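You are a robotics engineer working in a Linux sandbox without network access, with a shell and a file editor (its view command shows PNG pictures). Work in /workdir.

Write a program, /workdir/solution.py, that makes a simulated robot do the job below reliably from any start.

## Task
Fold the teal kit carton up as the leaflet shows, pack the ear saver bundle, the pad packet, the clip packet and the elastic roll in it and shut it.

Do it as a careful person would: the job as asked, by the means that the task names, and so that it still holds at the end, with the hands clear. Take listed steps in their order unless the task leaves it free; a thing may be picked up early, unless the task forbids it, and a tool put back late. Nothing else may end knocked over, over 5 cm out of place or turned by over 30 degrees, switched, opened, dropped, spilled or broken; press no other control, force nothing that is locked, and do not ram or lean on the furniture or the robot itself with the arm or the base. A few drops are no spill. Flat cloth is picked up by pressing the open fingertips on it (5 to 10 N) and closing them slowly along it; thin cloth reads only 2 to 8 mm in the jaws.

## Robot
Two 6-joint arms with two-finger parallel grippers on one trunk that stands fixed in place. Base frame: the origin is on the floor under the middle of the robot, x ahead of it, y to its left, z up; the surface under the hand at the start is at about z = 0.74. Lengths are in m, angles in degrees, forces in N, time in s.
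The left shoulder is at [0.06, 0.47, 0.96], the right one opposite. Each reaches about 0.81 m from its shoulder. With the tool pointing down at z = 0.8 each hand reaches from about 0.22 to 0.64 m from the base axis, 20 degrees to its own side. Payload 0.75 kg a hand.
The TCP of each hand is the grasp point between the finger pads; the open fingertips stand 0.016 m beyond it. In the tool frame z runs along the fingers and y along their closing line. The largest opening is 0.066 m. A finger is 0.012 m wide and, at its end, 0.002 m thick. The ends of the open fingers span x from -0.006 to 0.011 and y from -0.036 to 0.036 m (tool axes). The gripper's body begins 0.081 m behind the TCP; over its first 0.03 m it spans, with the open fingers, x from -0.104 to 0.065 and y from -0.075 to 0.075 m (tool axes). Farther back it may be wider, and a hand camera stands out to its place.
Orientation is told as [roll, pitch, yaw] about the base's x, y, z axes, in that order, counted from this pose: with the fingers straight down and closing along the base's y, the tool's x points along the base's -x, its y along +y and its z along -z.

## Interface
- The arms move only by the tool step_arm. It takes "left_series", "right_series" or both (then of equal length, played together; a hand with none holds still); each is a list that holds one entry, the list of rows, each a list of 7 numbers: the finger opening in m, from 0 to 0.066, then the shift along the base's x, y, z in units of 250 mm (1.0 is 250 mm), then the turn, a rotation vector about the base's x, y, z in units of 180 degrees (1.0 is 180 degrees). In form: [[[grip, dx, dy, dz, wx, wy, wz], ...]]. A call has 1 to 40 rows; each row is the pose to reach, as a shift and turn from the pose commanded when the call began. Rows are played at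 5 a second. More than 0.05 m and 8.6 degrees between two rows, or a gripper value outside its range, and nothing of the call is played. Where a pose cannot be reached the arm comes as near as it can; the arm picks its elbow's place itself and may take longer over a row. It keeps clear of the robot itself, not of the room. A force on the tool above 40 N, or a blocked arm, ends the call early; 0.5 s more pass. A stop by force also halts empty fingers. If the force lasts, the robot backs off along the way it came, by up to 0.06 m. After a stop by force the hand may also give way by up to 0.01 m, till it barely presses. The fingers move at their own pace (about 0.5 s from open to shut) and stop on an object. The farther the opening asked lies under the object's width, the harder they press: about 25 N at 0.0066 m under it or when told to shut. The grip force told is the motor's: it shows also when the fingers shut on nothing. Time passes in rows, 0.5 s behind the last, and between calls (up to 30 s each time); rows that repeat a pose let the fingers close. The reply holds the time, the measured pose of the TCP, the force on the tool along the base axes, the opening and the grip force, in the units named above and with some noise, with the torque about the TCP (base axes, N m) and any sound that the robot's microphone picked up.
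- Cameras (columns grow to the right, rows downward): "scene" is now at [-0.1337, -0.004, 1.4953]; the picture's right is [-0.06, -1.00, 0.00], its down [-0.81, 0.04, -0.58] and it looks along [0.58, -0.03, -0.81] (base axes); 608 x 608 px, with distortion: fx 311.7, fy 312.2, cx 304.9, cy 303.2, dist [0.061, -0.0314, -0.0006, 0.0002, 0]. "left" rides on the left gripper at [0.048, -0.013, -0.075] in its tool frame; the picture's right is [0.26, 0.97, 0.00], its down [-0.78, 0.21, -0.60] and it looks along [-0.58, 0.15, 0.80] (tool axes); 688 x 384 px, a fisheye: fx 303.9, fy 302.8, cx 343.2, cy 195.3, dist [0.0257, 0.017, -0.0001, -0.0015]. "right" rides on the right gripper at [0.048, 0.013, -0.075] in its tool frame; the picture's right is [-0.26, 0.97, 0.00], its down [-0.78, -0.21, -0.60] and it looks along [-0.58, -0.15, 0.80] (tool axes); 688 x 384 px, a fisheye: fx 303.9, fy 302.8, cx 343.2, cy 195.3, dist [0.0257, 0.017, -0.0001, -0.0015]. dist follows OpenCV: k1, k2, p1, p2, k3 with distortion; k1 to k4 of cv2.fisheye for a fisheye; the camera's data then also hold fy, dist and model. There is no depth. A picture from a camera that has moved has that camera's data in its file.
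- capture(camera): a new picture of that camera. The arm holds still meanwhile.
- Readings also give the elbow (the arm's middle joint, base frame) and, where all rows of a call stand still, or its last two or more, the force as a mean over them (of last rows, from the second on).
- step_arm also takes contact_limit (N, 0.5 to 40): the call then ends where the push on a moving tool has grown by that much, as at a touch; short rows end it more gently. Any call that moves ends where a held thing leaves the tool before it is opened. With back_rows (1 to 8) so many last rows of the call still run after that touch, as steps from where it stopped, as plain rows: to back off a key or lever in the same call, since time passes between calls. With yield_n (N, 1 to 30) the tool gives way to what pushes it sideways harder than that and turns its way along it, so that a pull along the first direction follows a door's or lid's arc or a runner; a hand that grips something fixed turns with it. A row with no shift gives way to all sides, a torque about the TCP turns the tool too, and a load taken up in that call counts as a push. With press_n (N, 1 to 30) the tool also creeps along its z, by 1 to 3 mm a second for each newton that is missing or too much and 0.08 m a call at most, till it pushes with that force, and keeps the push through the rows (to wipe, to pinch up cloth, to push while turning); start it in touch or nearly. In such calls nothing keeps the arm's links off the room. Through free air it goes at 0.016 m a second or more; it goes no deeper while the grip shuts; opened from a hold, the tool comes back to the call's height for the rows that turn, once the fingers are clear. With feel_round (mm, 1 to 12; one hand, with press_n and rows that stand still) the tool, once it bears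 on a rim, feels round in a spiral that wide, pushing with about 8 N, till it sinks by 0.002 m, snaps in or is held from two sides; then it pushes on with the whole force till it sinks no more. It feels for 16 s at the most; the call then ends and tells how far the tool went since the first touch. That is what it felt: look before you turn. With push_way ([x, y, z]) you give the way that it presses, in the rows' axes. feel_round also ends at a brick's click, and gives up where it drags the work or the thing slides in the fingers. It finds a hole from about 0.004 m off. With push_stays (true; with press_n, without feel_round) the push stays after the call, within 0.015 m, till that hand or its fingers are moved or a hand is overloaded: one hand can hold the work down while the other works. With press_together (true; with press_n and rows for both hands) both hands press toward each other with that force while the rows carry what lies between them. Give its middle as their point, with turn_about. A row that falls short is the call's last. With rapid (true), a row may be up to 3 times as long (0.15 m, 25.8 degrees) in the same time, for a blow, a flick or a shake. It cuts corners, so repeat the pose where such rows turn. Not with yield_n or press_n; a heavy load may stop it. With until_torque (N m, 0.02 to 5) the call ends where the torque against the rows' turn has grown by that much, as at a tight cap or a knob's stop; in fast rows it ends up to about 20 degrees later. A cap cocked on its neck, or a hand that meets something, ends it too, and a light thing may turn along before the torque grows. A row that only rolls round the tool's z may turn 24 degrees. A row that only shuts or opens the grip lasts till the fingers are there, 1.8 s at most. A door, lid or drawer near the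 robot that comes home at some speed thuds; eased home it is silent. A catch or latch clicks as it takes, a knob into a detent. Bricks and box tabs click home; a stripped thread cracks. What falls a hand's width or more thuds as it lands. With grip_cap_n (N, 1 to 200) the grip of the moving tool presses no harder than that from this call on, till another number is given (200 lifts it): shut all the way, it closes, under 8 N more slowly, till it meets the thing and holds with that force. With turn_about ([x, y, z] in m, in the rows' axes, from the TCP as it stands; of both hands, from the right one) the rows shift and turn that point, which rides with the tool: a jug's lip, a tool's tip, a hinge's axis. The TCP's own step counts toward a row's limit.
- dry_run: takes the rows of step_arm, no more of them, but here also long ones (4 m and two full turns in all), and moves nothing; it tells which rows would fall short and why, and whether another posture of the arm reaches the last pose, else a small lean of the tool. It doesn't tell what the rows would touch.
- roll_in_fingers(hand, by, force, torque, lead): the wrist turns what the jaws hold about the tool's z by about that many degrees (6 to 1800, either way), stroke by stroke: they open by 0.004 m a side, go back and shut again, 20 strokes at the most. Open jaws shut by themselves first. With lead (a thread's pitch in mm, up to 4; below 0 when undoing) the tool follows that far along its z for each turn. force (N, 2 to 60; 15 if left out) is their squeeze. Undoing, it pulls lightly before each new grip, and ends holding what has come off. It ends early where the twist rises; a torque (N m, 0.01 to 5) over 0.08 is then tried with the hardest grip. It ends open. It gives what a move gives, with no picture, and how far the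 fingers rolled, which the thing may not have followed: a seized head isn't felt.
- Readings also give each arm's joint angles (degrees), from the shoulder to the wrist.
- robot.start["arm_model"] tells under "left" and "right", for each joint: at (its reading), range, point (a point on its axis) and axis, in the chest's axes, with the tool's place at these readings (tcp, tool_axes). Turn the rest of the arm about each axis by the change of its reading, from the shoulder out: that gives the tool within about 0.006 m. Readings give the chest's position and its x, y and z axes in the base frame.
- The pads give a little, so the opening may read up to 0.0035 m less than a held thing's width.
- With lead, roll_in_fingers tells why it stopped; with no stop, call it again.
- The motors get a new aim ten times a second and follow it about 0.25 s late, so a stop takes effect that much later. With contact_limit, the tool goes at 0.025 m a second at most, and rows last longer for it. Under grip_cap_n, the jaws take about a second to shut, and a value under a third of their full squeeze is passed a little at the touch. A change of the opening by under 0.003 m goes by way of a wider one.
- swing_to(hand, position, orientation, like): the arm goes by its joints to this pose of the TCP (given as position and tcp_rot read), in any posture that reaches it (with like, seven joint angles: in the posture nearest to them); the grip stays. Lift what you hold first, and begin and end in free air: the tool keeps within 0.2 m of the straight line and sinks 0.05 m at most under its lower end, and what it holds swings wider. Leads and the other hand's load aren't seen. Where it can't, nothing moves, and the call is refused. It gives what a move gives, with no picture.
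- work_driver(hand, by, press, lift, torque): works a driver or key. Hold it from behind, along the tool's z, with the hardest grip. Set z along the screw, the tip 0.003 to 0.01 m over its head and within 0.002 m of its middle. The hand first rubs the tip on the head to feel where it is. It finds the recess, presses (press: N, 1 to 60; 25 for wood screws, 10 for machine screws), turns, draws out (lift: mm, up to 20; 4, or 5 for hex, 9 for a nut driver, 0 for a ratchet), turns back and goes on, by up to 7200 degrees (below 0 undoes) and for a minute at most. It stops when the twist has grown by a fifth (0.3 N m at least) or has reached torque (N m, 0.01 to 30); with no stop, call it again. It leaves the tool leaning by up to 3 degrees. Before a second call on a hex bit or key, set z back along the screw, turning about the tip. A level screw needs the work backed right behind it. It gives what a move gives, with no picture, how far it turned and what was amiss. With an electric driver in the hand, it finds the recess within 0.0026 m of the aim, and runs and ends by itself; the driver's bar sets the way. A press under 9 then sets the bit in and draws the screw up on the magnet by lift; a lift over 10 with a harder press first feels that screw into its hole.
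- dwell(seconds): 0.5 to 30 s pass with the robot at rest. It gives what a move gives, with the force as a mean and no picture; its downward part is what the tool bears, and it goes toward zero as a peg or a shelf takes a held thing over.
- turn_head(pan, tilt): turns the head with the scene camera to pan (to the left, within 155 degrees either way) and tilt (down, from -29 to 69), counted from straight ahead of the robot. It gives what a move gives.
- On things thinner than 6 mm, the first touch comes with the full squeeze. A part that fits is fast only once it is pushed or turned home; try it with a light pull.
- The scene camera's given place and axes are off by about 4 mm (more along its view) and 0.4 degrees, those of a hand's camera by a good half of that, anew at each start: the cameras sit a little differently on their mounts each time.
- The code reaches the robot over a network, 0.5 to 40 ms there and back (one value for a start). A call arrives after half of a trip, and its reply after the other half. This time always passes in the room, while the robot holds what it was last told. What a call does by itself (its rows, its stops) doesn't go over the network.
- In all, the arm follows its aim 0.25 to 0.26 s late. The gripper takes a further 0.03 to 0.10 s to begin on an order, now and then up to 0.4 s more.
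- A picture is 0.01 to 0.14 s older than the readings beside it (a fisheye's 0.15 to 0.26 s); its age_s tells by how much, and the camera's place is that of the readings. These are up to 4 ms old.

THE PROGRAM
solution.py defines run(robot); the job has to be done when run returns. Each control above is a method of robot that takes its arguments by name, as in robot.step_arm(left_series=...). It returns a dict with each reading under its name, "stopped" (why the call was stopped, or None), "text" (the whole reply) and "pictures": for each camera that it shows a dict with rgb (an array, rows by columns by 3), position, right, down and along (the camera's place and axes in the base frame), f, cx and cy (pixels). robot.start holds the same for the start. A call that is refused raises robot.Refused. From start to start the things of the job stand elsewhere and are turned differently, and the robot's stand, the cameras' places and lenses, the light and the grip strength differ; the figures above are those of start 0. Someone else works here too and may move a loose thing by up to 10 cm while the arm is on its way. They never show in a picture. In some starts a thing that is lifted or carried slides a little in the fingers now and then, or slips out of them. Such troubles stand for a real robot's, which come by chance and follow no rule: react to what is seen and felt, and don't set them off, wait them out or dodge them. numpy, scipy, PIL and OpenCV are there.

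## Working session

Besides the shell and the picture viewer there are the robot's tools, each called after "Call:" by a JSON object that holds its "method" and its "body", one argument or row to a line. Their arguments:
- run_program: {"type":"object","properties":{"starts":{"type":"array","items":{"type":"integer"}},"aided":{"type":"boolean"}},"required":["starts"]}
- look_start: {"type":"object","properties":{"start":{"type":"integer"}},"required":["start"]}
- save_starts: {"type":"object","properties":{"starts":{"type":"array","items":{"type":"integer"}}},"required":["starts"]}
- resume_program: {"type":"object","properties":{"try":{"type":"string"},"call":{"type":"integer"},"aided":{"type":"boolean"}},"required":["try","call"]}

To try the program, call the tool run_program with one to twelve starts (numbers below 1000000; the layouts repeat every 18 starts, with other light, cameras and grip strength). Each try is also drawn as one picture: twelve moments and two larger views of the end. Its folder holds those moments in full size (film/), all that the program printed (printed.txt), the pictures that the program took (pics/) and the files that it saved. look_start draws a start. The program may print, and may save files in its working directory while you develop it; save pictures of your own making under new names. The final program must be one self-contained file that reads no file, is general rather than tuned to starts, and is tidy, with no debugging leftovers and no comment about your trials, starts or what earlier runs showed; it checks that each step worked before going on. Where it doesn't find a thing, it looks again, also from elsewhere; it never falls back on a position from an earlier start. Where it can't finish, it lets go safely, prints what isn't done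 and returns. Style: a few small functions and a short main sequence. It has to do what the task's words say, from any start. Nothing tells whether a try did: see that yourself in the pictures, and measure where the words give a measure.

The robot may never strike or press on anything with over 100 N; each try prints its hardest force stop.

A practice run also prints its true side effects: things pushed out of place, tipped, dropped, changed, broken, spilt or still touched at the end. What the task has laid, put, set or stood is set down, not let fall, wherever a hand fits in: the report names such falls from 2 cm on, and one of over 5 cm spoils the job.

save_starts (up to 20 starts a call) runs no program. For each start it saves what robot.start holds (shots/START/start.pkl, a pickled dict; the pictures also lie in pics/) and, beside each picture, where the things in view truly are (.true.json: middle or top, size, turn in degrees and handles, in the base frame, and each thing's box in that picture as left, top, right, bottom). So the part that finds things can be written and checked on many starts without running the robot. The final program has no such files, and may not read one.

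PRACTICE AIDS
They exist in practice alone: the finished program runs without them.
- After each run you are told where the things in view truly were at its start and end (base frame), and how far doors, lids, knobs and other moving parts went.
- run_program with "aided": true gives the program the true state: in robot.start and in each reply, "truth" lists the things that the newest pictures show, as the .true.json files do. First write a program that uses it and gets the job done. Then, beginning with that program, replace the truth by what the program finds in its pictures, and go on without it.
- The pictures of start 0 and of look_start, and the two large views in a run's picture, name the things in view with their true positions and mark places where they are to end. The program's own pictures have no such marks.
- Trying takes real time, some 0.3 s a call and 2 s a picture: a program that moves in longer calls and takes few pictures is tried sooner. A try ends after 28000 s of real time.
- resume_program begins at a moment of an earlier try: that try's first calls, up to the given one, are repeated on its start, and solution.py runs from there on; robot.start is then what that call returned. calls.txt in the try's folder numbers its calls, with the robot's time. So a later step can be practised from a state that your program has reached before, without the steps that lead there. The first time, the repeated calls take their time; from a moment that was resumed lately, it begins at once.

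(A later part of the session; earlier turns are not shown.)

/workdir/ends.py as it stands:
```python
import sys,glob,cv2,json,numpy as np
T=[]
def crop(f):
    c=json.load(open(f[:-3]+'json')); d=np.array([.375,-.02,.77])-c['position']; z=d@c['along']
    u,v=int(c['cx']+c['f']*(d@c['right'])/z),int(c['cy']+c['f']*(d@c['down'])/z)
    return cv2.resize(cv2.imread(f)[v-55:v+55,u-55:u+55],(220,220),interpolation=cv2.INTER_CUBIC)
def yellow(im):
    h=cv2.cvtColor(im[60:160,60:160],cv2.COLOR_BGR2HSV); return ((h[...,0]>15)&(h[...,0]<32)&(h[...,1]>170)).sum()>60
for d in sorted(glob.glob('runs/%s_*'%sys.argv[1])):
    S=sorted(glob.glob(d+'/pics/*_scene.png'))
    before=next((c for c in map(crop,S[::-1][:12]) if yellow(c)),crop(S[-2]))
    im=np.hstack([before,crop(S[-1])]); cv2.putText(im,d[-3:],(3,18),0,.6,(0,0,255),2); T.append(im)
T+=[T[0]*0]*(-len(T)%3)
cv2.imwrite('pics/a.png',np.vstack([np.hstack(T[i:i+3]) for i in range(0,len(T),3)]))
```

```bash
cd /workdir && cmp solution.py runs/124_start433/solution.py && cp solution.py old/solution_124.py && rm -rf old/src_124 && cp -r src old/src_124; python3 ends.py 124; for d in runs/11[2347]_* runs/123_*; do echo -n "${d#runs/} "; awk '/== mark (7|8|9|10|11) /{printf "|%s ", $3; f=1} f{ if (match($0,/ wt=-?[0-9]+/)) printf "%s:%s ", $2, substr($0,RSTART+4,RLENGTH-4)} END{print ""}' $d/out.txt; done | cut -c1-150
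```

```text
112_start318 
112_start319 |7 see:85 seated:94 |8 see:85 see:85 see:85 |9 see:85 see:85 see:85 see:85 |10 see:85 see:85 see:85 see:85 |11 
112_start320 |7 see:86 seated:92 |8 see:86 |9 |10 |11 
112_start321 |7 see:85 seated:92 |8 see:85 see:85 see:85 see:86 |9 see:86 see:86 see:86 see:86 see:86 |10 see:85 see:84 see:84 see:85 |11 
112_start322 
112_start323 |7 seated:93 |8 see:85 see:85 see:85 |9 see:86 see:86 see:86 see:85 |10 see:85 see:85 see:86 see:86 |11 
112_start324 |7 seated:90 |8 |9 |10 see:82 see:82 see:82 |11 
112_start325 |7 seated:92 |8 see:84 see:85 see:85 |9 see:84 see:84 see:84 see:84 see:85 |10 see:85 see:85 see:85 see:85 |11 
112_start326 |7 seated:82 |8 |9 |10 |11 
112_start327 |7 seated:93 |8 see:85 see:85 see:85 |9 see:86 see:86 see:86 see:85 |10 see:86 see:86 see:86 see:86 |11 
112_start328 |7 see:86 seated:92 |8 see:86 see:86 see:86 |9 see:86 see:86 see:86 |10 |11 
112_start329 |7 seated:93 |8 see:85 see:86 see:86 |9 see:85 see:85 see:85 see:85 see:85 |10 see:86 see:85 see:86 see:86 |11 
113_start330 |7 seated:92 |8 see:85 see:85 see:85 |9 see:85 see:85 see:85 see:85 |10 see:85 see:83 see:83 see:83 |11 
113_start331 |7 see:85 seated:90 |8 |9 |10 see:83 see:83 see:83 |11 
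113_start332 |7 see:85 seated:90 |8 |9 |10 see:84 see:84 |11 
113_start333 |7 see:85 seated:91 |8 |9 |10 |11 
113_start334 |7 see:85 seated:88 |8 |9 |10 |11 
113_start335 |7 seated:92 |8 |9 |10 see:85 see:85 
113_start336 |7 see:85 seated:92 |8 see:85 see:86 see:86 |9 see:86 see:86 see:86 |10 |11 
113_start337 |7 see:85 seated:93 |8 see:85 see:85 see:86 |9 see:85 see:85 see:85 see:86 |10 see:86 see:83 see:84 see:84 |11 
113_start338 |7 seated:93 |8 see:85 see:85 see:85 see:86 |9 see:86 see:86 see:86 see:86 see:86 |10 see:86 see:86 see:86 |11 
113_start340 
113_start341 |7 seated:94 |8 see:86 see:86 see:86 |9 see:85 see:85 see:85 see:85 see:85 |10 see:85 see:86 see:86 see:86 see:86 see:87 see:87 see:87 se
113_start344 |7 seated:92 |8 see:85 see:85 see:85 see:85 |9 see:85 see:85 see:85 see:85 see:85 see:85 see:85 see:85 |10 see:85 see:85 see:85 see:85 tu
114_start325 
114_start328 |7 see:85 seated:90 |8 |9 |10 |11 
114_start335 |7 see:86 seated:93 |8 see:86 see:86 see:86 |9 see:86 see:86 see:86 see:86 |10 see:86 see:86 see:86 see:86 |11 
114_start340 |7 seated:92 |8 see:86 see:86 see:86 see:86 |9 see:85 see:85 see:85 see:85 |10 see:85 see:84 see:84 see:84 |11 
114_start341 |7 see:86 seated:93 |8 see:86 see:86 see:86 |9 see:86 see:86 see:86 see:86 |10 see:86 see:85 see:85 see:85 |11 
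114_start344 |7 seated:92 |8 see:85 see:85 see:85 |9 see:85 see:85 see:85 see:85 |10 |11 
114_start345 |7 see:85 seated:93 |8 see:86 see:86 see:86 |9 |10 |11 
114_start347 
114_start351 |7 |8 |9 |10 |11 
114_start353 |7 see:86 seated:85 |8 |9 |10 |11 
114_start357 |7 see:85 seated:93 |8 see:85 see:86 see:85 see:85 |9 see:85 see:85 see:85 see:85 see:86 |10 see:86 see:86 see:86 see:86 see:86 see:86 |1
114_start358 |7 seated:87 |8 |9 |10 |11 
117_start325 |7 seated:92 |8 see:84 see:84 see:85 |9 see:84 see:84 see:84 see:84 see:85 |10 see:85 see:85 see:85 see:85 |11 
117_start347 |7 see:85 seated:86 |8 |9 |10 |11 
117_start360 |7 see:85 seated:92 |8 see:85 see:85 see:85 |9 see:86 see:86 see:86 |10 see:86 see:85 see:85 see:85 |11 
117_start361 |7 see:85 seated:94 |8 see:85 see:85 see:85 see:85 |9 see:85 see:85 see:85 see:86 |10 see:85 see:85 see:85 see:85 see:85 see:86 |11 
117_start362 |7 see:86 seated:87 |8 |9 |10 |11 
117_start363 |7 see:85 seated:89 |8 |9 |10 |11 
117_start366 |7 see:86 seated:91 |8 |9 |10 see:84 see:83 see:83 |11 
117_start367 |7 seated:92 |8 see:85 see:85 see:85 |9 see:85 see:85 see:85 see:85 |10 see:85 see:84 see:85 see:85 |11 
117_start368 
117_start372 |7 see:85 seated:91 |8 |9 see:84 see:84 see:84 see:84 |10 see:84 see:82 see:82 see:82 |11 
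117_start373 |7 seated:91 |8 |9 |10 |11 
117_start374 |7 seated:91 |8 |9 |10 |11 
123_start420 |7 see:85 seated:92 |8 see:85 |9 see:84 see:85 see:85 see:85 |10 see:85 see:83 see:83 see:83 |11 
123_start421 |7 see:86 seated:93 |8 see:86 see:86 see:86 see:86 |9 see:86 see:86 see:86 see:86 see:86 see:85 see:84 see:84 see:83 see:83 see:82 see:82
123_start423 |7 seated:91 |8 |9 |10 see:84 see:85 see:85 |11 
```

View /workdir/pics/a.png

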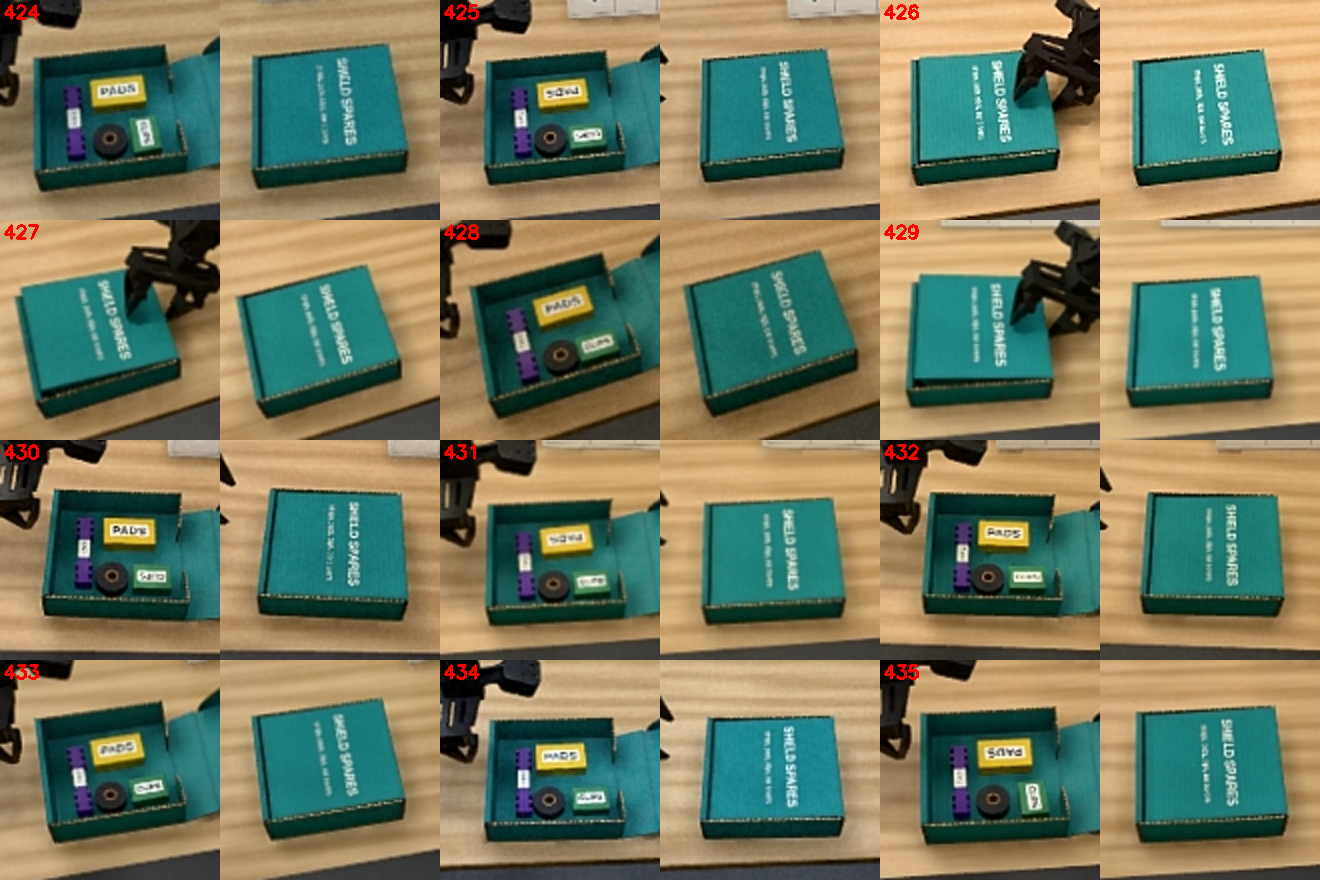

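```bash
cd /workdir && cmp solution.py old/solution_124.py && echo same && wc -l solution.py && ls && cat src/f_shut.py
```

```text
same
1703 solution.py
H.pkl
cal7.pkl
cam.py
cl.py
cv.py
dry.py
ed.py
ends.py
ex.py
ex_front.py
fork0.py
geo0.py
head.py
lay.py
lg.py
lib0.py
lib1.py
lib2.py
lj.py
looks.pkl
m1.py
m2.py
m3.py
mk.py
mk.sh
mkb.py
mkov.py
mkset.py
mont.py
mv.py
old
op.py
op2.py
ov
pics
pt.py
pv.py
q.py
rl.py
rp.py
runs
sc.py
seq.py
shots
sm.py
solution.py
src
start0
t.py
t1.py
t2.py
tp.py
unused.py
vis0.py
vt.py


# ---------------------------------------------------------------- shutting

def before_front(carton, ahead, height, down=0):
    """The open left hand facing the front wall, with its fingertips so many mm outside that and over the table."""
    return Aim(carton.at(0, -END - ahead / 1000, height / 1000), leaning(carton.axes[:, 1], 47), 0.066, push=-UP * down)


def lid_seen(bench, back, lid, flap):
    """Looks at the lid, expected with these folds, and returns how far it is turned over: 180 degrees when shut."""
    bench.carton = bench.carton.folded({'back': back, 'lid': lid, 'flap': flap})
    bench.locate(bench.left, 'lid', 'flap')
    return bench.carton.folds['back'] + bench.carton.folds['lid']


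def swing_lid_over(bench):
    """Pushes the back wall up and the lid over from behind, while the left hand keeps the box from sliding."""
    (left, right), carton = bench.hands, bench.carton
    right.go(*[under_lid(carton, *stage).but(gap=0.0) for stage in [(45, 0.45), (10, 0.42), (10, 0.315)]])
    left.go(before_front(carton, 30, 80), before_front(carton, 7, 36))
    right.go(under_lid(carton, 30, 0.315).but(gap=0.0), *[behind_lid(carton, *stage) for stage in [
        (45, 0, 0.15, 60), (60, 0, 0.13, 66), (72, 2, 0.09, 66), (82, 3, 0.054, 66)]])
    rep(right, 'lid up')  # DEBUG
    right.go(behind_lid(carton, 91, 8, lean=66), behind_lid(carton, 92, 22, lean=66),
             *[behind_lid(carton, 92 - lid / 60, lid) for lid in (28, 35, 43, 50, 60, 70)], step=0.006)
    rep(right, 'lid 70')  # DEBUG
    left.go(before_front(carton, 35, 55), before_front(carton, 50, 130))
    return lid_seen(bench, 90, 66, 70) > 145


def tuck_flap(bench):
    """Pushes the flap in with the left fingertips, and lowers the lid with both hands in turn till it is behind the front wall."""
    (left, right), carton = bench.hands, bench.carton
    lid, flap = np.clip((carton.folds['lid'], carton.folds['flap']), (60, 55), (76, 85))

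    def at_flap(lid, flap, off):
        tip = carton.folded({'lid': lid, 'flap': flap}).on('flap', np.array([0, 0.374, -off / 1000]))
        return before_front(carton, 0, 0).but(tip=tip)

    left.go(at_flap(lid, flap, 30), at_flap(lid, flap, 2), at_flap(lid, 92, 0), at_flap(lid + 2, 115, -1), step=0.006)
    for lower in np.linspace(lid + 2, 78, 5)[1:]:
        right.go(behind_lid(carton, 90.5, lower + max(0, 69 - lid)), step=0.004)
        left.go(at_flap(lower, 115, -1), step=0.006)
        rep(left, 'tuck')  # DEBUG
    right.go(behind_lid(carton, 90, 89).but(push=-UP * 7), step=0.004)
    rep(right, '83')  # DEBUG
    left.go(left.aim.moved(-carton.axes[:, 1] * 0.014), step=0.002)
    rep(left, 'eased')  # DEBUG
    left.go(before_front(carton, 25, 75), before_front(carton, 40, 120))
    if lid_seen(bench, 89, 86, 92) > 170.5 and bench.carton.folds['flap'] > 82:
        return True
    right.go(behind_lid(bench.carton, 90, 70), step=0.004)
    lid_seen(bench, 89, 68, 70)
    return False


def press_lid(bench):
    left, carton = bench.left, bench.carton
    left.go(before_front(carton, -32, 115), before_front(carton, -32, 80))
    left.go(before_front(carton, -32, 62, 2), step=0.005, wait=25)
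    rep(left, 'shut')  # DEBUG


def shut_lid(bench):
    left, right = bench.hands
    for _ in range(4):
        left.go(Aim(bench.carton.at(0, -0.12, 0.12), leaning(bench.carton.axes[:, 1], 5), 0.066))
        bench.locate(left)
        if bench.carton.folds['back'] + bench.carton.folds['lid'] < 75:
            bring(bench, PACKING_PLACE, 0.05)
        tucked = swing_lid_over(bench) and any(tuck_flap(bench) for _ in range(3))
        if tucked:
            press_lid(bench)
        right.go(right.aim.moved(-right.aim.axes[:, 2] * 0.12))
        left.go(left.aim.moved(UP * 0.03), before_front(bench.carton, 40, 130))
        rep(left, 'free')  # DEBUG
        bench.stand_by(right)
        if lid_seen(bench, *((90, 90, 90) if tucked else (52, 44, 70))) > 174:
            return bench.stand_by(left)
    raise Failed('the lid would not stay shut')
```

```bash
cd /workdir && cat src/g_main.py && cat ends.py && ls tries | tail -15
```

```text
# ---------------------------------------------------------------- the job

STEPS = [('find the blank', get_bearings), ('find the parts', survey_table), ('make room', make_room),
         ('fold the sides', fold_sides), ('fold the ears', fold_ears), ('roll the front wall', roll_front_wall),
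         ('lock its tabs', lock_tabs), ('raise the back wall', raise_back_wall), ('fold the wings and the flap', fold_lid),
         ('pack the parts', pack), ('shut the lid', shut_lid)]


def let_go(bench):
    for hand in bench.hands:
        with suppress(Failed, bench.robot.Refused):
            hand.take_stock()
            hand.open(min(0.066, hand.width + 0.02))
            hand.go(hand.aim.moved(-hand.aim.axes[:, 2] * 0.1))


def run(robot):
    bench = Bench(robot)
    for done, (_, step) in enumerate(STEPS):
        try:
            step(bench)
        except (Failed, robot.Refused) as trouble:
            let_go(bench)
            print(f'Stopped: {trouble}. Not done: {", ".join(name for name, _ in STEPS[done:])}.')
            return
    print('The carton is folded, packed and shut.')
import sys,glob,cv2,json,numpy as np
T=[]
def crop(f):
    c=json.load(open(f[:-3]+'json')); d=np.array([.375,-.02,.77])-c['position']; z=d@c['along']
    u,v=int(c['cx']+c['f']*(d@c['right'])/z),int(c['cy']+c['f']*(d@c['down'])/z)
    return cv2.resize(cv2.imread(f)[v-55:v+55,u-55:u+55],(220,220),interpolation=cv2.INTER_CUBIC)
def yellow(im):
    h=cv2.cvtColor(im[60:160,60:160],cv2.COLOR_BGR2HSV); return ((h[...,0]>15)&(h[...,0]<32)&(h[...,1]>170)).sum()>60
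for d in sorted(glob.glob('runs/%s_*'%sys.argv[1])):
    S=sorted(glob.glob(d+'/pics/*_scene.png'))
    before=next((c for c in map(crop,S[::-1][:12]) if yellow(c)),crop(S[-2]))
    im=np.hstack([before,crop(S[-1])]); cv2.putText(im,d[-3:],(3,18),0,.6,(0,0,255),2); T.append(im)
T+=[T[0]*0]*(-len(T)%3)
cv2.imwrite('pics/a.png',np.vstack([np.hstack(T[i:i+3]) for i in range(0,len(T),3)]))ls: cannot access 'tries': No such file or directory
```

```bash
cd /workdir && ls src && grep -n "def seat_front" -A32 src/*.py && ls runs | tail -14 && ls runs/124_start433 && cat runs/124_start433/printed.txt
```

```text
a_arm.py
b_carton.py
b_kit.py
c_see.py
d_bench.py
e_fold.py
f_pack.py
f_shut.py
g_main.py
x_debug.py
src/e_fold.py:366:def seat_front(hand, carton):
src/e_fold.py-367-    hand.press(carton.at(0.01, -0.098, 0.057), leaning(carton.axes[:, 1], 0), 28)
src/e_fold.py-368-    rep(hand, 'seated')  # DEBUG
src/e_fold.py-369-    hand.rise(0.03)
src/e_fold.py-370-
src/e_fold.py-371-
src/e_fold.py-372-def take_front(hand, carton):
src/e_fold.py-373-    hand.go(*[astride_front(carton, -25, height, 0, 45, 15) for height in (80, 14)])
src/e_fold.py-374-    hand.go(front_grip(carton), wait=3, cap=200)
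src/e_fold.py-375-
src/e_fold.py-376-
src/e_fold.py-377-def shear_front(bench, lean):
src/e_fold.py-378-    """Sets the side walls upright, which lowers their ears, and shears the doubled wall so that its inner half sinks."""
src/e_fold.py-379-    left, right = bench.hands
src/e_fold.py-380-    bench.locate(right)
src/e_fold.py-381-    carton = bench.carton = bench.carton.folded({('side', NEAR): 90, ('side', FAR): 90})
src/e_fold.py-382-    left.go(astride_front(carton, -10, 12, 0, 13, 15))
src/e_fold.py-383-    for side in (FAR, NEAR):
src/e_fold.py-384-        take_side(right, side_grip(carton, side, 0.04, 25))
src/e_fold.py-385-        right.go(right.aim.but(push=-UP * 10, axes=turn(carton.axes[:, 1], side * lean / 4) @ right.aim.axes))
src/e_fold.py-386-        leave_side(right)
src/e_fold.py-387-        rep(right, 'squared')  # DEBUG
src/e_fold.py-388-    left.go(front_grip(carton), wait=3, cap=200)
src/e_fold.py-389-    left.go(front_grip(carton, 2 - lean, lean), swing=3)
src/e_fold.py-390-    rep(left, 'shear')  # DEBUG
src/e_fold.py-391-    left.go(front_grip(carton, 14), swing=3)
src/e_fold.py-392-    rep(left, 'back')  # DEBUG
src/e_fold.py-393-
src/e_fold.py-394-
src/e_fold.py-395-def lock_tabs(bench):
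src/e_fold.py-396-    """Works the inner wall down until both its tabs are heard to click home."""
src/e_fold.py-397-    def locked():
src/e_fold.py-398-        return sum(hand.clicks for hand in bench.hands) >= 2
123_start421
123_start423
124_start424
124_start425
124_start426
124_start427
124_start428
124_start429
124_start430
124_start431
124_start432
124_start433
124_start434
124_start435
calls.txt
film
film.png
pics
printed.txt
solution.py
The carton is folded, packed and shut.
```

```bash
cd /workdir && sed -n 1,520p solution.py
```

```text
"""Folds the teal kit carton as its leaflet shows, packs the four parts of the kit in it and shuts it."""
import re
from collections import Counter, namedtuple
from contextlib import suppress
from functools import cached_property, partial
from itertools import islice, product

import cv2
import numpy as np
from scipy import ndimage
from scipy.optimize import least_squares
from scipy.spatial import cKDTree
from scipy.spatial.transform import Rotation

X, Y, UP = np.eye(3)
TABLE = 0.74


class Failed(Exception):
    """A step could not be done."""


# ---------------------------------------------------------------- geometry

def unit(v):
    return np.asarray(v, float) / np.linalg.norm(v)


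def turn(axis, degrees):
    return Rotation.from_rotvec(np.radians(degrees) * np.asarray(axis, float)).as_matrix()


def toward(a, b, degrees):
    """Direction a, turned by so many degrees toward the direction b that is square to it."""
    return a * np.cos(np.radians(degrees)) + b * np.sin(np.radians(degrees))


def tool(along, closing):
    """Tool axes with the fingers pointing along one direction and closing along another."""
    z = unit(along)
    y = unit(closing - z * (closing @ z))
    return np.stack([np.cross(y, z), y, z], 1)


def leaning(heading, lean):
    """Tool axes with the fingers pointing down and, by lean degrees, toward a level heading."""
    return tool(toward(-UP, heading, lean), np.cross(UP, heading))


# ---------------------------------------------------------------- arms

DOWN = np.diag([-1.0, 1.0, -1.0])
SHOULDER = {'left': np.array([0.06, 0.47, 0.96]), 'right': np.array([0.06, -0.47, 0.96])}
DECK = np.array([0.187, 0, 0.842])
UPPER_ARM, FOREARM, WRIST_TO_TCP, TCP_TO_TIP, ELBOW_BEND = 0.30585, 0.3, 0.1998, 0.016, 11.227
FLANGE = turn(Y, -90) @ DOWN
JOINT_STIFFNESS = np.array([145, 265, 227, 100, 100, 10.4])
EASY_JOINTS = np.array([[-120, -70, 30, -170, 15, -162], [120, 66, 142, 170, 122, 162]])


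def links(side, q):
    """For joint angles q: the TCP, the tool axes, and each joint's axis and place."""
    waist = turn(UP, q[0])
    forearm = waist @ turn(Y, q[1] + q[2] - 90)
    rolled = forearm @ turn(X, q[3])
    axes = rolled @ turn(Y, q[4]) @ turn(X, q[5]) @ FLANGE
    elbow = SHOULDER[side] + toward(UP, waist[:, 0], q[1] + ELBOW_BEND) * UPPER_ARM
    wrist = elbow + forearm[:, 0] * FOREARM
    hinges = np.array([UP, waist[:, 1], waist[:, 1], forearm[:, 0], rolled[:, 1], axes[:, 2]])
    return wrist + axes[:, 2] * WRIST_TO_TCP, axes, hinges, np.array([SHOULDER[side]] * 2 + [elbow] + [wrist] * 3)


def forward(side, q):
    return links(side, q)[:2]


def inverse(side, tcp, axes):
    wrist = tcp - axes[:, 2] * WRIST_TO_TCP - SHOULDER[side]
    out = np.hypot(*wrist[:2])
    far = min(np.linalg.norm(wrist), UPPER_ARM + FOREARM - 1e-4)
    waist = np.degrees(np.arctan2(wrist[1], wrist[0]))
    rise = np.arccos((UPPER_ARM ** 2 + far ** 2 - FOREARM ** 2) / (2 * UPPER_ARM * far))
    inner = np.arccos((UPPER_ARM ** 2 + FOREARM ** 2 - far ** 2) / (2 * UPPER_ARM * FOREARM))
    shoulder = np.degrees(np.arctan2(out, wrist[2]) - rise) - ELBOW_BEND
    elbow = 180 - np.degrees(inner) + ELBOW_BEND
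    m = (turn(UP, waist) @ turn(Y, shoulder + elbow - 90)).T @ axes @ FLANGE.T
    hand = np.arctan2(m[1, 0], -m[2, 0]), np.arccos(np.clip(m[0, 0], -1, 1)), np.arctan2(m[0, 1], m[0, 2])
    return np.array([waist, shoulder, elbow, *np.degrees(hand)])


def lag(side, q, motion=0.0, push=np.zeros(3)):
    """Degrees by which the soft joints stay off their command, from weight, friction and a push at the tips."""
    tcp, axes, hinges, places = links(side, q)
    upper, fore = np.sin(np.radians(q[1] + ELBOW_BEND)), np.sin(np.radians(q[1] + q[2]))
    hand = hinges @ np.cross(UP, axes[:, 2])
    sag = np.array([0, 1.03 * upper + 0.78 * fore, 0.38 * fore, 0, 0, 0]) + hand * [0, 0.12, 0.21, 0.19, 0.13, 0]
    friction = np.array([0.16, 0.57 + 0.42 * sag[1], 0.4 + 0.09 * sag[2], 0.14, 0.23, 0.19])
    torque = np.cross(hinges, tcp + axes[:, 2] * TCP_TO_TIP - places) @ push
    return sag - motion * friction - np.degrees(torque / JOINT_STIFFNESS)


def within_a_row(start, goal):
    """The pose nearest to goal that one row may reach from start."""
    shift, spin = goal[0] - start[0], Rotation.from_matrix(goal[1] @ start[1].T).as_rotvec()
    return (start[0] + shift / max(1, np.linalg.norm(shift) / 0.048),
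            Rotation.from_rotvec(spin / max(1, np.linalg.norm(spin) / 0.14)).as_matrix() @ start[1])


class Aim:
    """Where a fingertip is to be: finger -1 or 1, or 0 for the middle between them.

    The jaws are expected to stand at gap and are told to go to gap less squeeze.
    """

    def __init__(self, tip, axes, gap=0.0, finger=0, push=np.zeros(3), squeeze=0.0):
        self.tip, self.axes, self.gap = np.asarray(tip, float), axes, gap
        self.finger, self.push, self.squeeze = finger, push, squeeze

    def but(self, **changes):
        return Aim(**{**vars(self), **changes})

    def moved(self, shift):
        return self.but(tip=self.tip + shift, push=np.zeros(3))

    def point(self, finger, gap):
        return self.tip + self.axes[:, 1] * (finger * gap - self.finger * self.gap) / 2

    def joints(self, side):
        return inverse(side, self.point(0, 0) - self.axes[:, 2] * TCP_TO_TIP, self.axes)

    def steps_to(self, goal, step, swing):
        start = self.point(goal.finger, goal.gap)
        spin = Rotation.from_matrix(goal.axes @ self.axes.T).as_rotvec()
        count = 1 + int(max(np.linalg.norm(goal.tip - start) / step, np.degrees(np.linalg.norm(spin)) / swing,
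                            np.linalg.norm(goal.push - self.push) / 5))
        return [goal.but(tip=start + (goal.tip - start) * f, push=self.push + (goal.push - self.push) * f,
                         axes=Rotation.from_rotvec(spin * f).as_matrix() @ self.axes)
                for f in np.arange(1, count + 1) / count]


class Hand:
    """One arm, moved by the true place of its fingertips."""

    def __init__(self, robot, side):
        self.robot, self.side, self.reply = robot, side, robot.start
        self.offsets = np.zeros(6)
        self.aim = self.here().but(gap=np.clip(self.width, 0, 0.066))
        self.command = self.other = None
        self.clicks = 0

    @property
    def width(self):
        return self.reply[self.side + '_width']

    @property
    def grip(self):
        return self.reply[self.side + '_grip_force']

    def holds_card(self):
        return 0.001 < self.width < 0.005

    def read_joints(self):
        axes = Rotation.from_euler('xyz', self.reply[self.side + '_tcp_rot'], degrees=True).as_matrix() @ DOWN
        return inverse(self.side, np.array(self.reply[self.side + '_position']), axes)

    def here(self):
        tcp, axes = forward(self.side, self.read_joints() + self.offsets)
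        return Aim(tcp + axes[:, 2] * TCP_TO_TIP, axes, self.width)

    def error(self):
        """How far the fingertip stays off its aim."""
        return self.here().point(self.aim.finger, self.aim.gap) - self.aim.tip

    def leeway(self, aim):
        """The degrees that the most strained joint has to spare at an aim."""
        q = aim.joints(self.side)
        return np.minimum(q - EASY_JOINTS[0], EASY_JOINTS[1] - q).min()

    def swing(self, aim):
        """Goes to the aim by the joints, which also makes the arm's commanded pose known."""
        q = aim.joints(self.side)
        tcp, axes = forward(self.side, q - self.offsets - lag(self.side, q))
        angles = Rotation.from_matrix(axes @ DOWN).as_euler('xyz', degrees=True)
        self.reply = self.other.reply = self.robot.swing_to(hand=self.side, position=tcp.tolist(),
                                                            orientation=angles.tolist())
        self.command = tcp, axes
        self.aim = self.aim.but(tip=aim.point(0, 0), axes=aim.axes, finger=0, push=np.zeros(3))
        return not self.reply['stopped']

    def row(self, pose, gap):
        origin, axes = self.command
        return [float(np.clip(gap, 0, 0.066)), *((pose[0] - origin) / 0.25).tolist(),
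                *(Rotation.from_matrix(pose[1] @ axes.T).as_rotvec() / np.pi).tolist()]

    def route(self, start, goal, step, swing):
        """The aims from start to goal, the way round that the wrist can turn."""
        first, last = start.joints(self.side), goal.joints(self.side)
        if abs(last - first)[5] < 120:
            return start.steps_to(goal, step, swing)
        middle = goal.but(tip=(start.tip + goal.tip) / 2, axes=forward(self.side, (first + last) / 2)[1])
        return start.steps_to(middle, step, swing) + middle.steps_to(goal, step, swing)

    def can_reach(self, aim):
        """Whether the joints have leeway at the aim and the robot lets the hand come down on it."""
        above = aim.moved(UP * 0.075)
        if self.leeway(aim) < 0 or abs(above.joints(self.side)[5]) > EASY_JOINTS[1, 5]:
            return False
        rows = [self.row(forward(self.side, stage.joints(self.side) - self.offsets), aim.gap)
                for stage in self.route(self.aim, above, 1, 180) + [aim]]
        return 'fall short' not in self.robot.dry_run(**{self.side + '_series': [rows]})['text']

    def play(self, aims, **options):
        """Plays one row for each aim and returns how many of them are done with."""
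        joints = np.array([aim.joints(self.side) for aim in [self.aim] + aims])
        motion = np.clip(np.diff(joints, axis=0) / 0.03, -1, 1)
        arrived = np.flatnonzero(~motion[1:].any(1)) + 1
        motion[arrived] = motion[arrived - 1]
        rows, pose = [], self.command
        for q, moving, aim in zip(joints[1:], motion, aims):
            pose = within_a_row(pose, forward(self.side, q - self.offsets - lag(self.side, q, moving, aim.push)))
            rows.append(self.row(pose, aim.gap - aim.squeeze))
        self.reply = self.other.reply = self.robot.step_arm(**{self.side + '_series': [rows]}, **options)
        self.clicks += self.reply.get('heard', '').count('click')
        short = next((text for key, text in self.reply.items() if 'out of reach' in key), None)
        if not self.reply['stopped'] and not short:
            self.aim, self.command = aims[-1], pose
            return len(aims)
        row = re.search(r'row (\d+)', self.reply['stopped'] or short)
        last = min(int(row[1]), len(aims)) if row else len(aims)
        self.aim, held = aims[last - 1], self.other.aim
        self.take_stock()
        if held.push.any():
            self.other.go(held)
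        return last if short else last - 1

    def take_stock(self):
        """Makes the commanded poses of both arms known again, since a stop of either resets both."""
        for clear in (0, 0, 0.004, 0.01):
            with suppress(self.robot.Refused):
                if self.swing(self.here().moved((X + UP) * clear)) and self.other.swing(self.other.here()):
                    return
        raise Failed('the arms keep stopping')

    def go(self, *goals, step=0.025, swing=7, wait=0, cap=None):
        """Moves through the goals, waits so many rows at the last, and carries on after a jolt has stopped it."""
        aims = []
        for start, goal in zip((self.aim,) + goals, goals):
            aims += self.route(start, goal, step, swing)
        aims += aims[-1:] * (2 + wait)
        stops = 0
        while aims:
            done = self.play(aims[:40], **({'grip_cap_n': cap} if cap else {}))
            stopped, aims = done < len(aims[:40]), aims[done:]
            if stopped:
                stops += 1
                if stops > 6:
                    raise Failed(f'the {self.side} arm is blocked')
                aims = self.aim.steps_to(aims[0], step, swing) + aims[1:]

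    def rise(self, height=0.08):
        self.go(self.aim.moved(UP * 0.002), self.aim.moved(UP * height))

    def shut(self, force=27):
        self.go(self.aim.but(tip=self.aim.point(0, 0), finger=0, gap=0.0), wait=3, cap=force)
        return self.width

    def open(self, gap):
        self.go(self.aim.but(tip=self.aim.point(0, 0), finger=0, gap=gap, squeeze=0.0))

    def press(self, point, axes, force=22):
        """Sets the shut fingers on a point and leaves them pressing down there."""
        aim = Aim(point, axes)
        self.go(aim.moved(UP * 0.08), aim.moved(UP * 0.006))
        self.go(aim.but(push=-UP * force), step=0.003)


# ---------------------------------------------------------------- the carton

SIDE, END, WALL, WING, CARD = 0.0965, 0.1016, 0.0533, 0.092, 0.003
NEAR, FAR, BACK, FRONT = 1, -1, 1, -1


def mirrored(*half):
    return [*half, *[(-x, y) for x, y in half[::-1]]]


def blank():
    """Each panel's parent, a point of its crease, its way out from there and its outline, in mm on the flat blank."""
    yield 'base', None, (0, 0), X, mirrored((96.5, -101.6), (96.5, 101.7))
    for s in (NEAR, FAR):
        yield ('side', s), 'base', (96.5 * s, 0), X * s, np.multiply(
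            [(96.5, -98.3), (149.8, -98.3), (149.8, 98.3), (96.5, 98.3)], (s, 1))
        for e in (BACK, FRONT):
            yield ('ear', s, e), ('side', s), (0, 98.3 * e), Y * e, np.multiply(
                [(100.6, 98.3), (148, 98.3), (148, 138), (138, 157.6), (100.6, 157.6)], (s, e))
    yield 'front', 'base', (0, -101.6), -Y, mirrored((96.7, -101.6), (96.7, -154.5))
    yield 'top', 'front', (0, -154.5), -Y, mirrored((94.2, -154.5), (94, -161.3))
    yield 'inner', 'top', (0, -161.3), -Y, mirrored((94, -161.3), (91, -213), (71, -213), (69, -216), (38, -216), (36, -213))
    yield 'back', 'base', (0, 101.7), Y, mirrored((96.6, 101.7), (96.6, 154.8))
    yield 'lid', 'back', (0, 154.8), Y, mirrored((92, 154.8), (92, 347.8))
    for s in (NEAR, FAR):
        yield ('wing', s), 'lid', (92 * s, 0), X * s, np.multiply(
            [(92, 160.3), (103.7, 164.2), (116, 175), (126.5, 190), (136.8, 210.5), (136.8, 322.5), (92, 340)], (s, 1))
    yield 'flap', 'lid', (0, 347.8), Y, mirrored((87, 347.8), (75, 391.3))


Panel = namedtuple('Panel', 'parent crease out outline')
PANELS = {name: Panel(parent, np.r_[crease, 0] / 1000, out, np.pad(outline, [(0, 0), (0, 1)]) / 1000)
          for name, parent, crease, out, outline in blank()}


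def carries(name, other):
    return other is not None and (other == name or carries(name, PANELS[other].parent))


class Rim:
    """Points along the edges of all panels of the flat blank."""

    def __init__(self):
        self.chart = np.full((1300, 640), -1, np.int16)
        points, outward, panels = [], [], []
        for k, panel in enumerate(PANELS.values()):
            cv2.fillPoly(self.chart, [self.cells(panel.outline)], k)
            sense = np.sign(cv2.contourArea(self.cells(panel.outline), True))
            for a, b in zip(panel.outline, np.roll(panel.outline, -1, 0)):
                count = 1 + int(np.linalg.norm(b - a) / 0.003)
                points += list(np.linspace(a, b, 2 * count + 1)[1::2])
                outward += [np.cross(unit(b - a), UP) * sense] * count
                panels += [k] * count
        self.points, self.outward, self.panel = np.array(points), np.array(outward), np.array(panels)
        self.neighbour = self.panel_at(self.points + self.outward * 0.001)
        self.moved_by = np.array([[carries(name, other) for name in PANELS] for other in PANELS])[self.panel]

    @staticmethod
    def cells(points):
        return np.clip(points[..., :2] * 2000 + (320.5, 460.5), 0, (639, 1299)).astype(np.int32)

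    def panel_at(self, points):
        cells = self.cells(points)
        return self.chart[cells[..., 1], cells[..., 0]]


RIM = Rim()


class Carton:
    """Where the carton lies, with its x toward the near side and its y toward the lid, and how far each panel is folded."""

    def __init__(self, x, y, yaw=180.0, folds=()):
        self.origin, self.yaw, self.axes = np.array([x, y, TABLE]), yaw, turn(UP, yaw)
        self.folds = {**dict.fromkeys(PANELS, 0.0), **dict(folds)}

    def at(self, *point):
        return self.origin + self.axes @ point

    def on(self, name, point):
        """Where a point of a panel, given on the flat blank, is now."""
        axes, shift = (part[list(PANELS).index(name)] for part in self.frames)
        return axes @ point + shift

    def distance(self, other):
        return max(np.linalg.norm(self.at(0, y, 0) - other.at(0, y, 0)) for y in (-0.15, 0.25))

    def folded(self, folds):
        return Carton(*self.origin[:2], self.yaw, {**self.folds, **folds})

    def changed(self, x, y, yaw, *folds):
        """The carton shifted, turned and folded further by so much."""
        more = dict(zip(list(PANELS)[1:], folds))
        return Carton(*self.origin[:2] + (x, y), self.yaw + yaw, {k: a + more.get(k, 0) for k, a in self.folds.items()})

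    @cached_property
    def frames(self):
        """For each panel, the turn and the shift that take its points from the flat blank to where they are."""
        frames = {None: (self.axes, self.origin + UP * CARD / 2)}
        for name, panel in PANELS.items():
            axes, shift = frames[panel.parent]
            folded = axes @ turn(np.cross(panel.out, UP), self.folds[name])
            frames[name] = folded, shift + (axes - folded) @ panel.crease
        return tuple(np.array(part[1:]) for part in zip(*frames.values()))

    def outlines(self):
        return [panel.outline @ axes.T + shift for panel, axes, shift in zip(PANELS.values(), *self.frames)]

    def edges_seen_from(self, eye):
        """Which rim points bound a teal face for that eye, where they are, and which way is out of the face."""
        axes, shifts = self.frames
        eyes = np.einsum('kji,kj->ki', axes, eye - shifts)
        face = np.sign(eyes[:, 2])
        index = np.flatnonzero((RIM.neighbour < 0) | (face[RIM.neighbour] != face[RIM.panel]))
        k = RIM.panel[index]
        points = np.einsum('nij,nj->ni', axes[k], RIM.points[index] + np.outer(face[k], UP * CARD / 2)) + shifts[k]
        rays = (points - eye) @ axes
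        reach = -eyes[:, None, 2] / (rays[..., 2] + 1e-12)
        pierced = RIM.panel_at(eyes[:, None] + rays * reach[..., None]) == np.arange(len(axes))[:, None]
        seen = ~(pierced & (reach > 0) & (reach < 0.995)).any(0)
        return index[seen], points[seen], np.einsum('nij,nj->ni', axes[k], RIM.outward[index])[seen]

    def rates(self, index, points, slopes):
        """How a measure with these slopes at these rim points grows with each argument of changed."""
        axes, shifts = self.frames
        hinges = np.einsum('kij,kj->ki', axes, [np.cross(p.out, UP) if p.parent else UP for p in PANELS.values()])
        creases = np.einsum('kij,kj->ki', axes, [p.crease for p in PANELS.values()]) + shifts
        turning = np.cross(points, slopes) @ hinges.T - slopes @ np.cross(hinges, creases).T
        return np.c_[slopes[:, :2], np.radians(turning) * RIM.moved_by[index]]


# ---------------------------------------------------------------- the kit

def rectangle(length, width):
    return np.array([(1, 1, 0), (-1, 1, 0), (-1, -1, 0), (1, -1, 0)]) * (length / 2, width / 2, 0)


class Part(namedtuple('Part', 'name colour length width x y yaw', defaults=(0.42, 0.1, 0.0))):
    HEIGHT = 0.021

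    @property
    def middle(self):
        return np.array([self.x, self.y, TABLE])

    @property
    def round(self):
        return self.length == self.width

    @property
    def long(self):
        return self.length > 0.1

    def changed(self, x, y, yaw):
        return self._replace(x=self.x + x, y=self.y + y, yaw=self.yaw + yaw)

    def symmetries(self):
        """The same part, told with each yaw along which the hand can take it."""
        across = self._replace(length=self.width, width=self.length, yaw=self.yaw + 90)
        return [part.changed(0, 0, yaw) for part in (self, across) if part.width < 0.06
                for yaw in range(0, 360, 20 if self.round else 180)]

    def outlines(self):
        foot = rectangle(self.length, self.width)
        if self.round:
            foot = np.array([toward(X, Y, angle) for angle in range(0, 360, 20)]) * self.width / 2
        foot = foot @ turn(UP, self.yaw).T + self.middle
        return [np.r_[foot, foot + UP * self.HEIGHT]]


KIT = [Part('ear saver bundle', 'purple', 0.12, 0.024), Part('pad packet', 'yellow', 0.08, 0.048),
       Part('clip packet', 'green', 0.056, 0.04), Part('elastic roll', 'black', 0.05, 0.05)]
SLOTS = {'ear saver bundle': (0, -0.05, 0), 'pad packet': (-0.04, 0.018, 90),
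         'clip packet': (0.042, 0.054, 90), 'elastic roll': (0.04, -0.006, 90)}


# ---------------------------------------------------------------- seeing

CELL = 0.0025
GRID = np.stack(np.meshgrid(np.arange(0, 0.8, CELL), np.arange(-0.9, 0.54, CELL), indexing='ij'), -1)
SHIFTS = np.stack(np.meshgrid(*[np.fft.fftfreq(n) * n * CELL for n in GRID.shape[:2]], indexing='ij'), -1)


def frame(place, axes):
    return np.r_[np.c_[axes, place], [[0, 0, 0, 1]]]


def nudge(change):
    return frame(change[:3], Rotation.from_rotvec(change[3:]).as_matrix())


def drawn(outlines):
    """A map of the table that is true inside these outlines."""
    chart = np.zeros(GRID.shape[:2], np.uint8)
    for outline in outlines:
        cells = (np.asarray(outline)[:, :2] - GRID[0, 0])[:, ::-1] / CELL
        cv2.fillConvexPoly(chart, cv2.convexHull(np.round(cells * 16).astype(np.int32)), 1, shift=4)
    return chart > 0


def widened(chart, margin):
    return cv2.dilate(chart.astype(np.uint8), cv2.getStructuringElement(cv2.MORPH_ELLIPSE, (1 + 2 * round(margin / CELL),) * 2)) > 0


def large(chart):
    """Those patches of a map that are larger than any part of the kit."""
    patches, _ = ndimage.label(chart)
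    return chart & (np.bincount(patches.ravel())[patches] * CELL ** 2 > 0.007)


def marked(chart, points):
    cells = np.clip(np.round((points[..., :2] - GRID[0, 0]) / CELL), 0, np.subtract(chart.shape, 1)).astype(int)
    return chart[cells[..., 0], cells[..., 1]]


def tealness(rgb):
    return (np.minimum(rgb[..., 1], rgb[..., 2]) - rgb[..., 0]) / (rgb.sum(-1) + 30)


class Camera:
    def __init__(self, name, hand=None):
        self.name, self.hand, self.error, self.wood = name, hand, np.zeros(6), (190, 153, 103)


class View:
    """A picture, the place of its camera and the edges of the teal faces in it."""

    def __init__(self, camera, picture):
        self.camera, self.picture, self.rgb = camera, picture, picture['rgb'].astype(np.float32)
        self.mount = frame(picture['position'], np.transpose([picture[k] for k in ('right', 'down', 'along')]))
        if camera.hand:
            self.joints, self.gap = camera.hand.read_joints(), camera.hand.width
            self.mount = np.linalg.inv(frame(*forward(camera.name, self.joints))) @ self.mount
        self.pose = self.reckoned_pose()
        self.certainty = np.zeros((6, 6))

    def reckoned_pose(self):
        hand, pose = self.camera.hand, self.mount @ nudge(self.camera.error)
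        return frame(*forward(hand.side, self.joints + hand.offsets)) @ pose if hand else pose

    def project(self, points, pose=None):
        pose, lens, k = self.pose if pose is None else pose, self.picture, self.picture['dist']
        x, y, z = np.moveaxis((points - pose[:3, 3]) @ pose[:3, :3], -1, 0)
        if lens['model'] == 'fisheye':
            radius = np.hypot(x, y) + 1e-12
```

```bash
cd /workdir && sed -n 290,440p src/e_fold.py && tail -40 runs/124_start433/calls.txt | cut -c1-220
```

```text
def along_front(bench, way, step=0.008):
    bench.left.go(*[astride_front(bench.carton, *stage) for stage in way], step=step, swing=min(7, 500 * step), cap=200)


def get_under_front(bench, way):
    """Lifts the carton by a side wall while the left fingers go the last of this way; tells whether they are under it."""
    right = bench.right
    along_front(bench, way[:-1], 0.02)
    held = take_side(right, side_grip(bench.carton, NEAR, -0.025, 0))
    if held:
        right.go(right.aim.moved(UP * 0.036), step=0.007)
        along_front(bench, way[-1:], 0.015)
        rep(bench.left, 'under')  # DEBUG
        right.go(right.aim.moved(-UP * 0.033), step=0.007)
    leave_side(right)
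    rep(bench.left, 'down')  # DEBUG
    return bench.locate(right) < 0.02 and held


def bend_front(bench, way, panel, under=None):
    """Bends one crease of the front panels from below, so that it stays half folded, and looks whether it does."""
    if not under or get_under_front(bench, under):
        hold_down(bench.right, bench.carton, 0.04, 28, 25)
        along_front(bench, way)
        rep(bench.left, 'bent')  # DEBUG
        bench.carton = bench.carton.folded({panel: 45})
        bench.right.rise()
    else:
        bench.left.go(bench.left.aim.moved(-bench.left.aim.axes[:, 2] * 0.1))
    bench.survey(0.02, panel)


def roll_in(bench):
    """Rolls the bent panels over the ears and down inside; tells whether the left hand now has them pinched."""
    left, right = bench.hands
    hold_down(right, bench.carton, 0.04, 28, 25)
    along_front(bench, [(75, 85, 45, 66)], 0.025)
    if bench.locate(left) < 0.02:
        along_front(bench, ROLL)
        rep(left, 'rolled')  # DEBUG
        left.go(*[front_grip(bench.carton, 0)] * 3, front_grip(bench.carton, -6, 10), step=0.004, swing=3, wait=3)
        rep(left, 'pinch')  # DEBUG
    right.rise(0.1)
    if 0.006 < left.width < 0.024:
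        return True
    left.open(0.066)
    left.rise(0.1)
    along_front(bench, [(90, 120, 45, 66)], 0.025)
    bench.survey(0.02, 'front', 'top', 'inner')
    return False


def roll_front_wall(bench):
    """Rolls the front panels over the ears; the left hand keeps them pinched and draws the carton to its packing place."""
    for _ in range(9):
        folds = bring(bench, FOLDING_PLACE, 0.035).folds
        if folds['front'] + folds['top'] < 28:
            bend_front(bench, CURL, 'top', UNDER_EDGE)
        elif folds['front'] < 13:
            bend_front(bench, LIFT + RAISE, 'front', UNDER_WALL)
        elif folds['front'] < 28:
            bend_front(bench, RAISE, 'front')
        elif roll_in(bench):
            bench.carton = PACKING_PLACE.folded({**folds, 'front': 90, 'top': 85, 'inner': 95})
            return bench.left.go(front_grip(bench.carton), step=0.012, swing=3)
    raise Failed('the front wall would not roll over')


def leave_front(bench):
    bench.left.open(0.04)
    bench.left.go(astride_front(bench.carton, -36, 80, 0, 66, 15))
    bench.locate(bench.left)


def seat_front(hand, carton):
    hand.press(carton.at(0.01, -0.098, 0.057), leaning(carton.axes[:, 1], 0), 28)
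    rep(hand, 'seated')  # DEBUG
    hand.rise(0.03)


def take_front(hand, carton):
    hand.go(*[astride_front(carton, -25, height, 0, 45, 15) for height in (80, 14)])
    hand.go(front_grip(carton), wait=3, cap=200)


def shear_front(bench, lean):
    """Sets the side walls upright, which lowers their ears, and shears the doubled wall so that its inner half sinks."""
    left, right = bench.hands
    bench.locate(right)
    carton = bench.carton = bench.carton.folded({('side', NEAR): 90, ('side', FAR): 90})
    left.go(astride_front(carton, -10, 12, 0, 13, 15))
    for side in (FAR, NEAR):
        take_side(right, side_grip(carton, side, 0.04, 25))
        right.go(right.aim.but(push=-UP * 10, axes=turn(carton.axes[:, 1], side * lean / 4) @ right.aim.axes))
        leave_side(right)
        rep(right, 'squared')  # DEBUG
    left.go(front_grip(carton), wait=3, cap=200)
    left.go(front_grip(carton, 2 - lean, lean), swing=3)
    rep(left, 'shear')  # DEBUG
    left.go(front_grip(carton, 14), swing=3)
    rep(left, 'back')  # DEBUG


def lock_tabs(bench):
    """Works the inner wall down until both its tabs are heard to click home."""
    def locked():
        return sum(hand.clicks for hand in bench.hands) >= 2

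    for attempt, lean in enumerate((-13, -16, -20, -16)):
        shear_front(bench, lean)
        if attempt and not locked():
            bench.stand_by(bench.right)
            leave_front(bench)
            seat_front(bench.left, bench.carton)
            take_front(bench.left, bench.carton)
        if locked():
            return
    raise Failed('the tabs would not click home')


# ---------------------------------------------------------------- the back wall and the lid

WORKING_SLOPE = 58


def behind_lid(carton, wall, lid, along=0.054, lean=None):
    """The open right hand with its upper finger on the lid and, unless a lean is given, its lower on the back wall."""
    back = carton.axes[:, 1]
    lean = lean or np.degrees(np.arccos(along * np.sin(np.radians(lid)) / 0.066 + 0.01))
    tip = carton.folded({'back': wall, 'lid': lid}).on('lid', np.array([0, END + WALL + along, -CARD / 2]))
    return Aim(tip, tool(toward(-UP, -back, lean), toward(-back, UP, lean)), 0.066, 1)


def under_lid(carton, slope, along=0.368):
    """The open right hand with its lower fingertip under the end of the lid, which rises at that slope."""
    return behind_lid(carton, slope, 0, along - END - WALL, min(55, 90 - slope)).but(finger=-1)


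def astride_lid(carton, slope=WORKING_SLOPE, name='lid', fold=0, across=0.0, along=0.31, gap=0.066, roll=0, slant=0):
    """The right hand round the lid, a wing or the flap from the lid's end, with its lower finger on the outer face."""
    raised = carton.folded({'back': slope, 'lid': 0, name: fold})
    axes = raised.frames[0][list(PANELS).index(name)]
    tip = raised.on(name, np.array([across, along, -CARD / 2 - 0.0145 * abs(np.sin(np.radians(roll)))]))
    side = np.sign(across)
    return Aim(tip, axes @ turn(Y, roll * side) @ turn(UP, -slant * side) @ tool(-Y, UP), gap, -1, squeeze=gap * (gap < 0.007))


def catch_lid(hand, carton):
    """Goes round the lid's end and lifts the lid on the lower finger."""
429 874.3 s step_arm
430 876.6 s step_arm
431 878.8 s step_arm
432 880.6 s step_arm
433 882.5 s step_arm
434 882.6 s capture
435 882.7 s capture
436 882.7 s capture
437 884.7 s step_arm
438 884.8 s capture
439 884.8 s capture
440 890.2 s step_arm
441 893.0 s step_arm
442 896.3 s step_arm
443 900.9 s step_arm
444 903.0 s step_arm
445 903.1 s capture
446 903.1 s capture
447 908.0 s step_arm
448 909.3 s step_arm
449 910.7 s step_arm
450 911.8 s step_arm
451 913.2 s step_arm
452 914.3 s step_arm
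453 915.7 s step_arm
454 916.8 s step_arm
455 918.2 s step_arm
456 919.7 s step_arm
457 922.1 s step_arm
458 923.9 s step_arm
459 924.0 s capture
460 924.0 s capture
461 926.5 s step_arm
462 933.2 s step_arm
463 935.2 s step_arm
464 937.3 s step_arm
465 940.1 s step_arm
466 940.1 s capture
467 940.2 s capture
468 944.9 s step_arm
```

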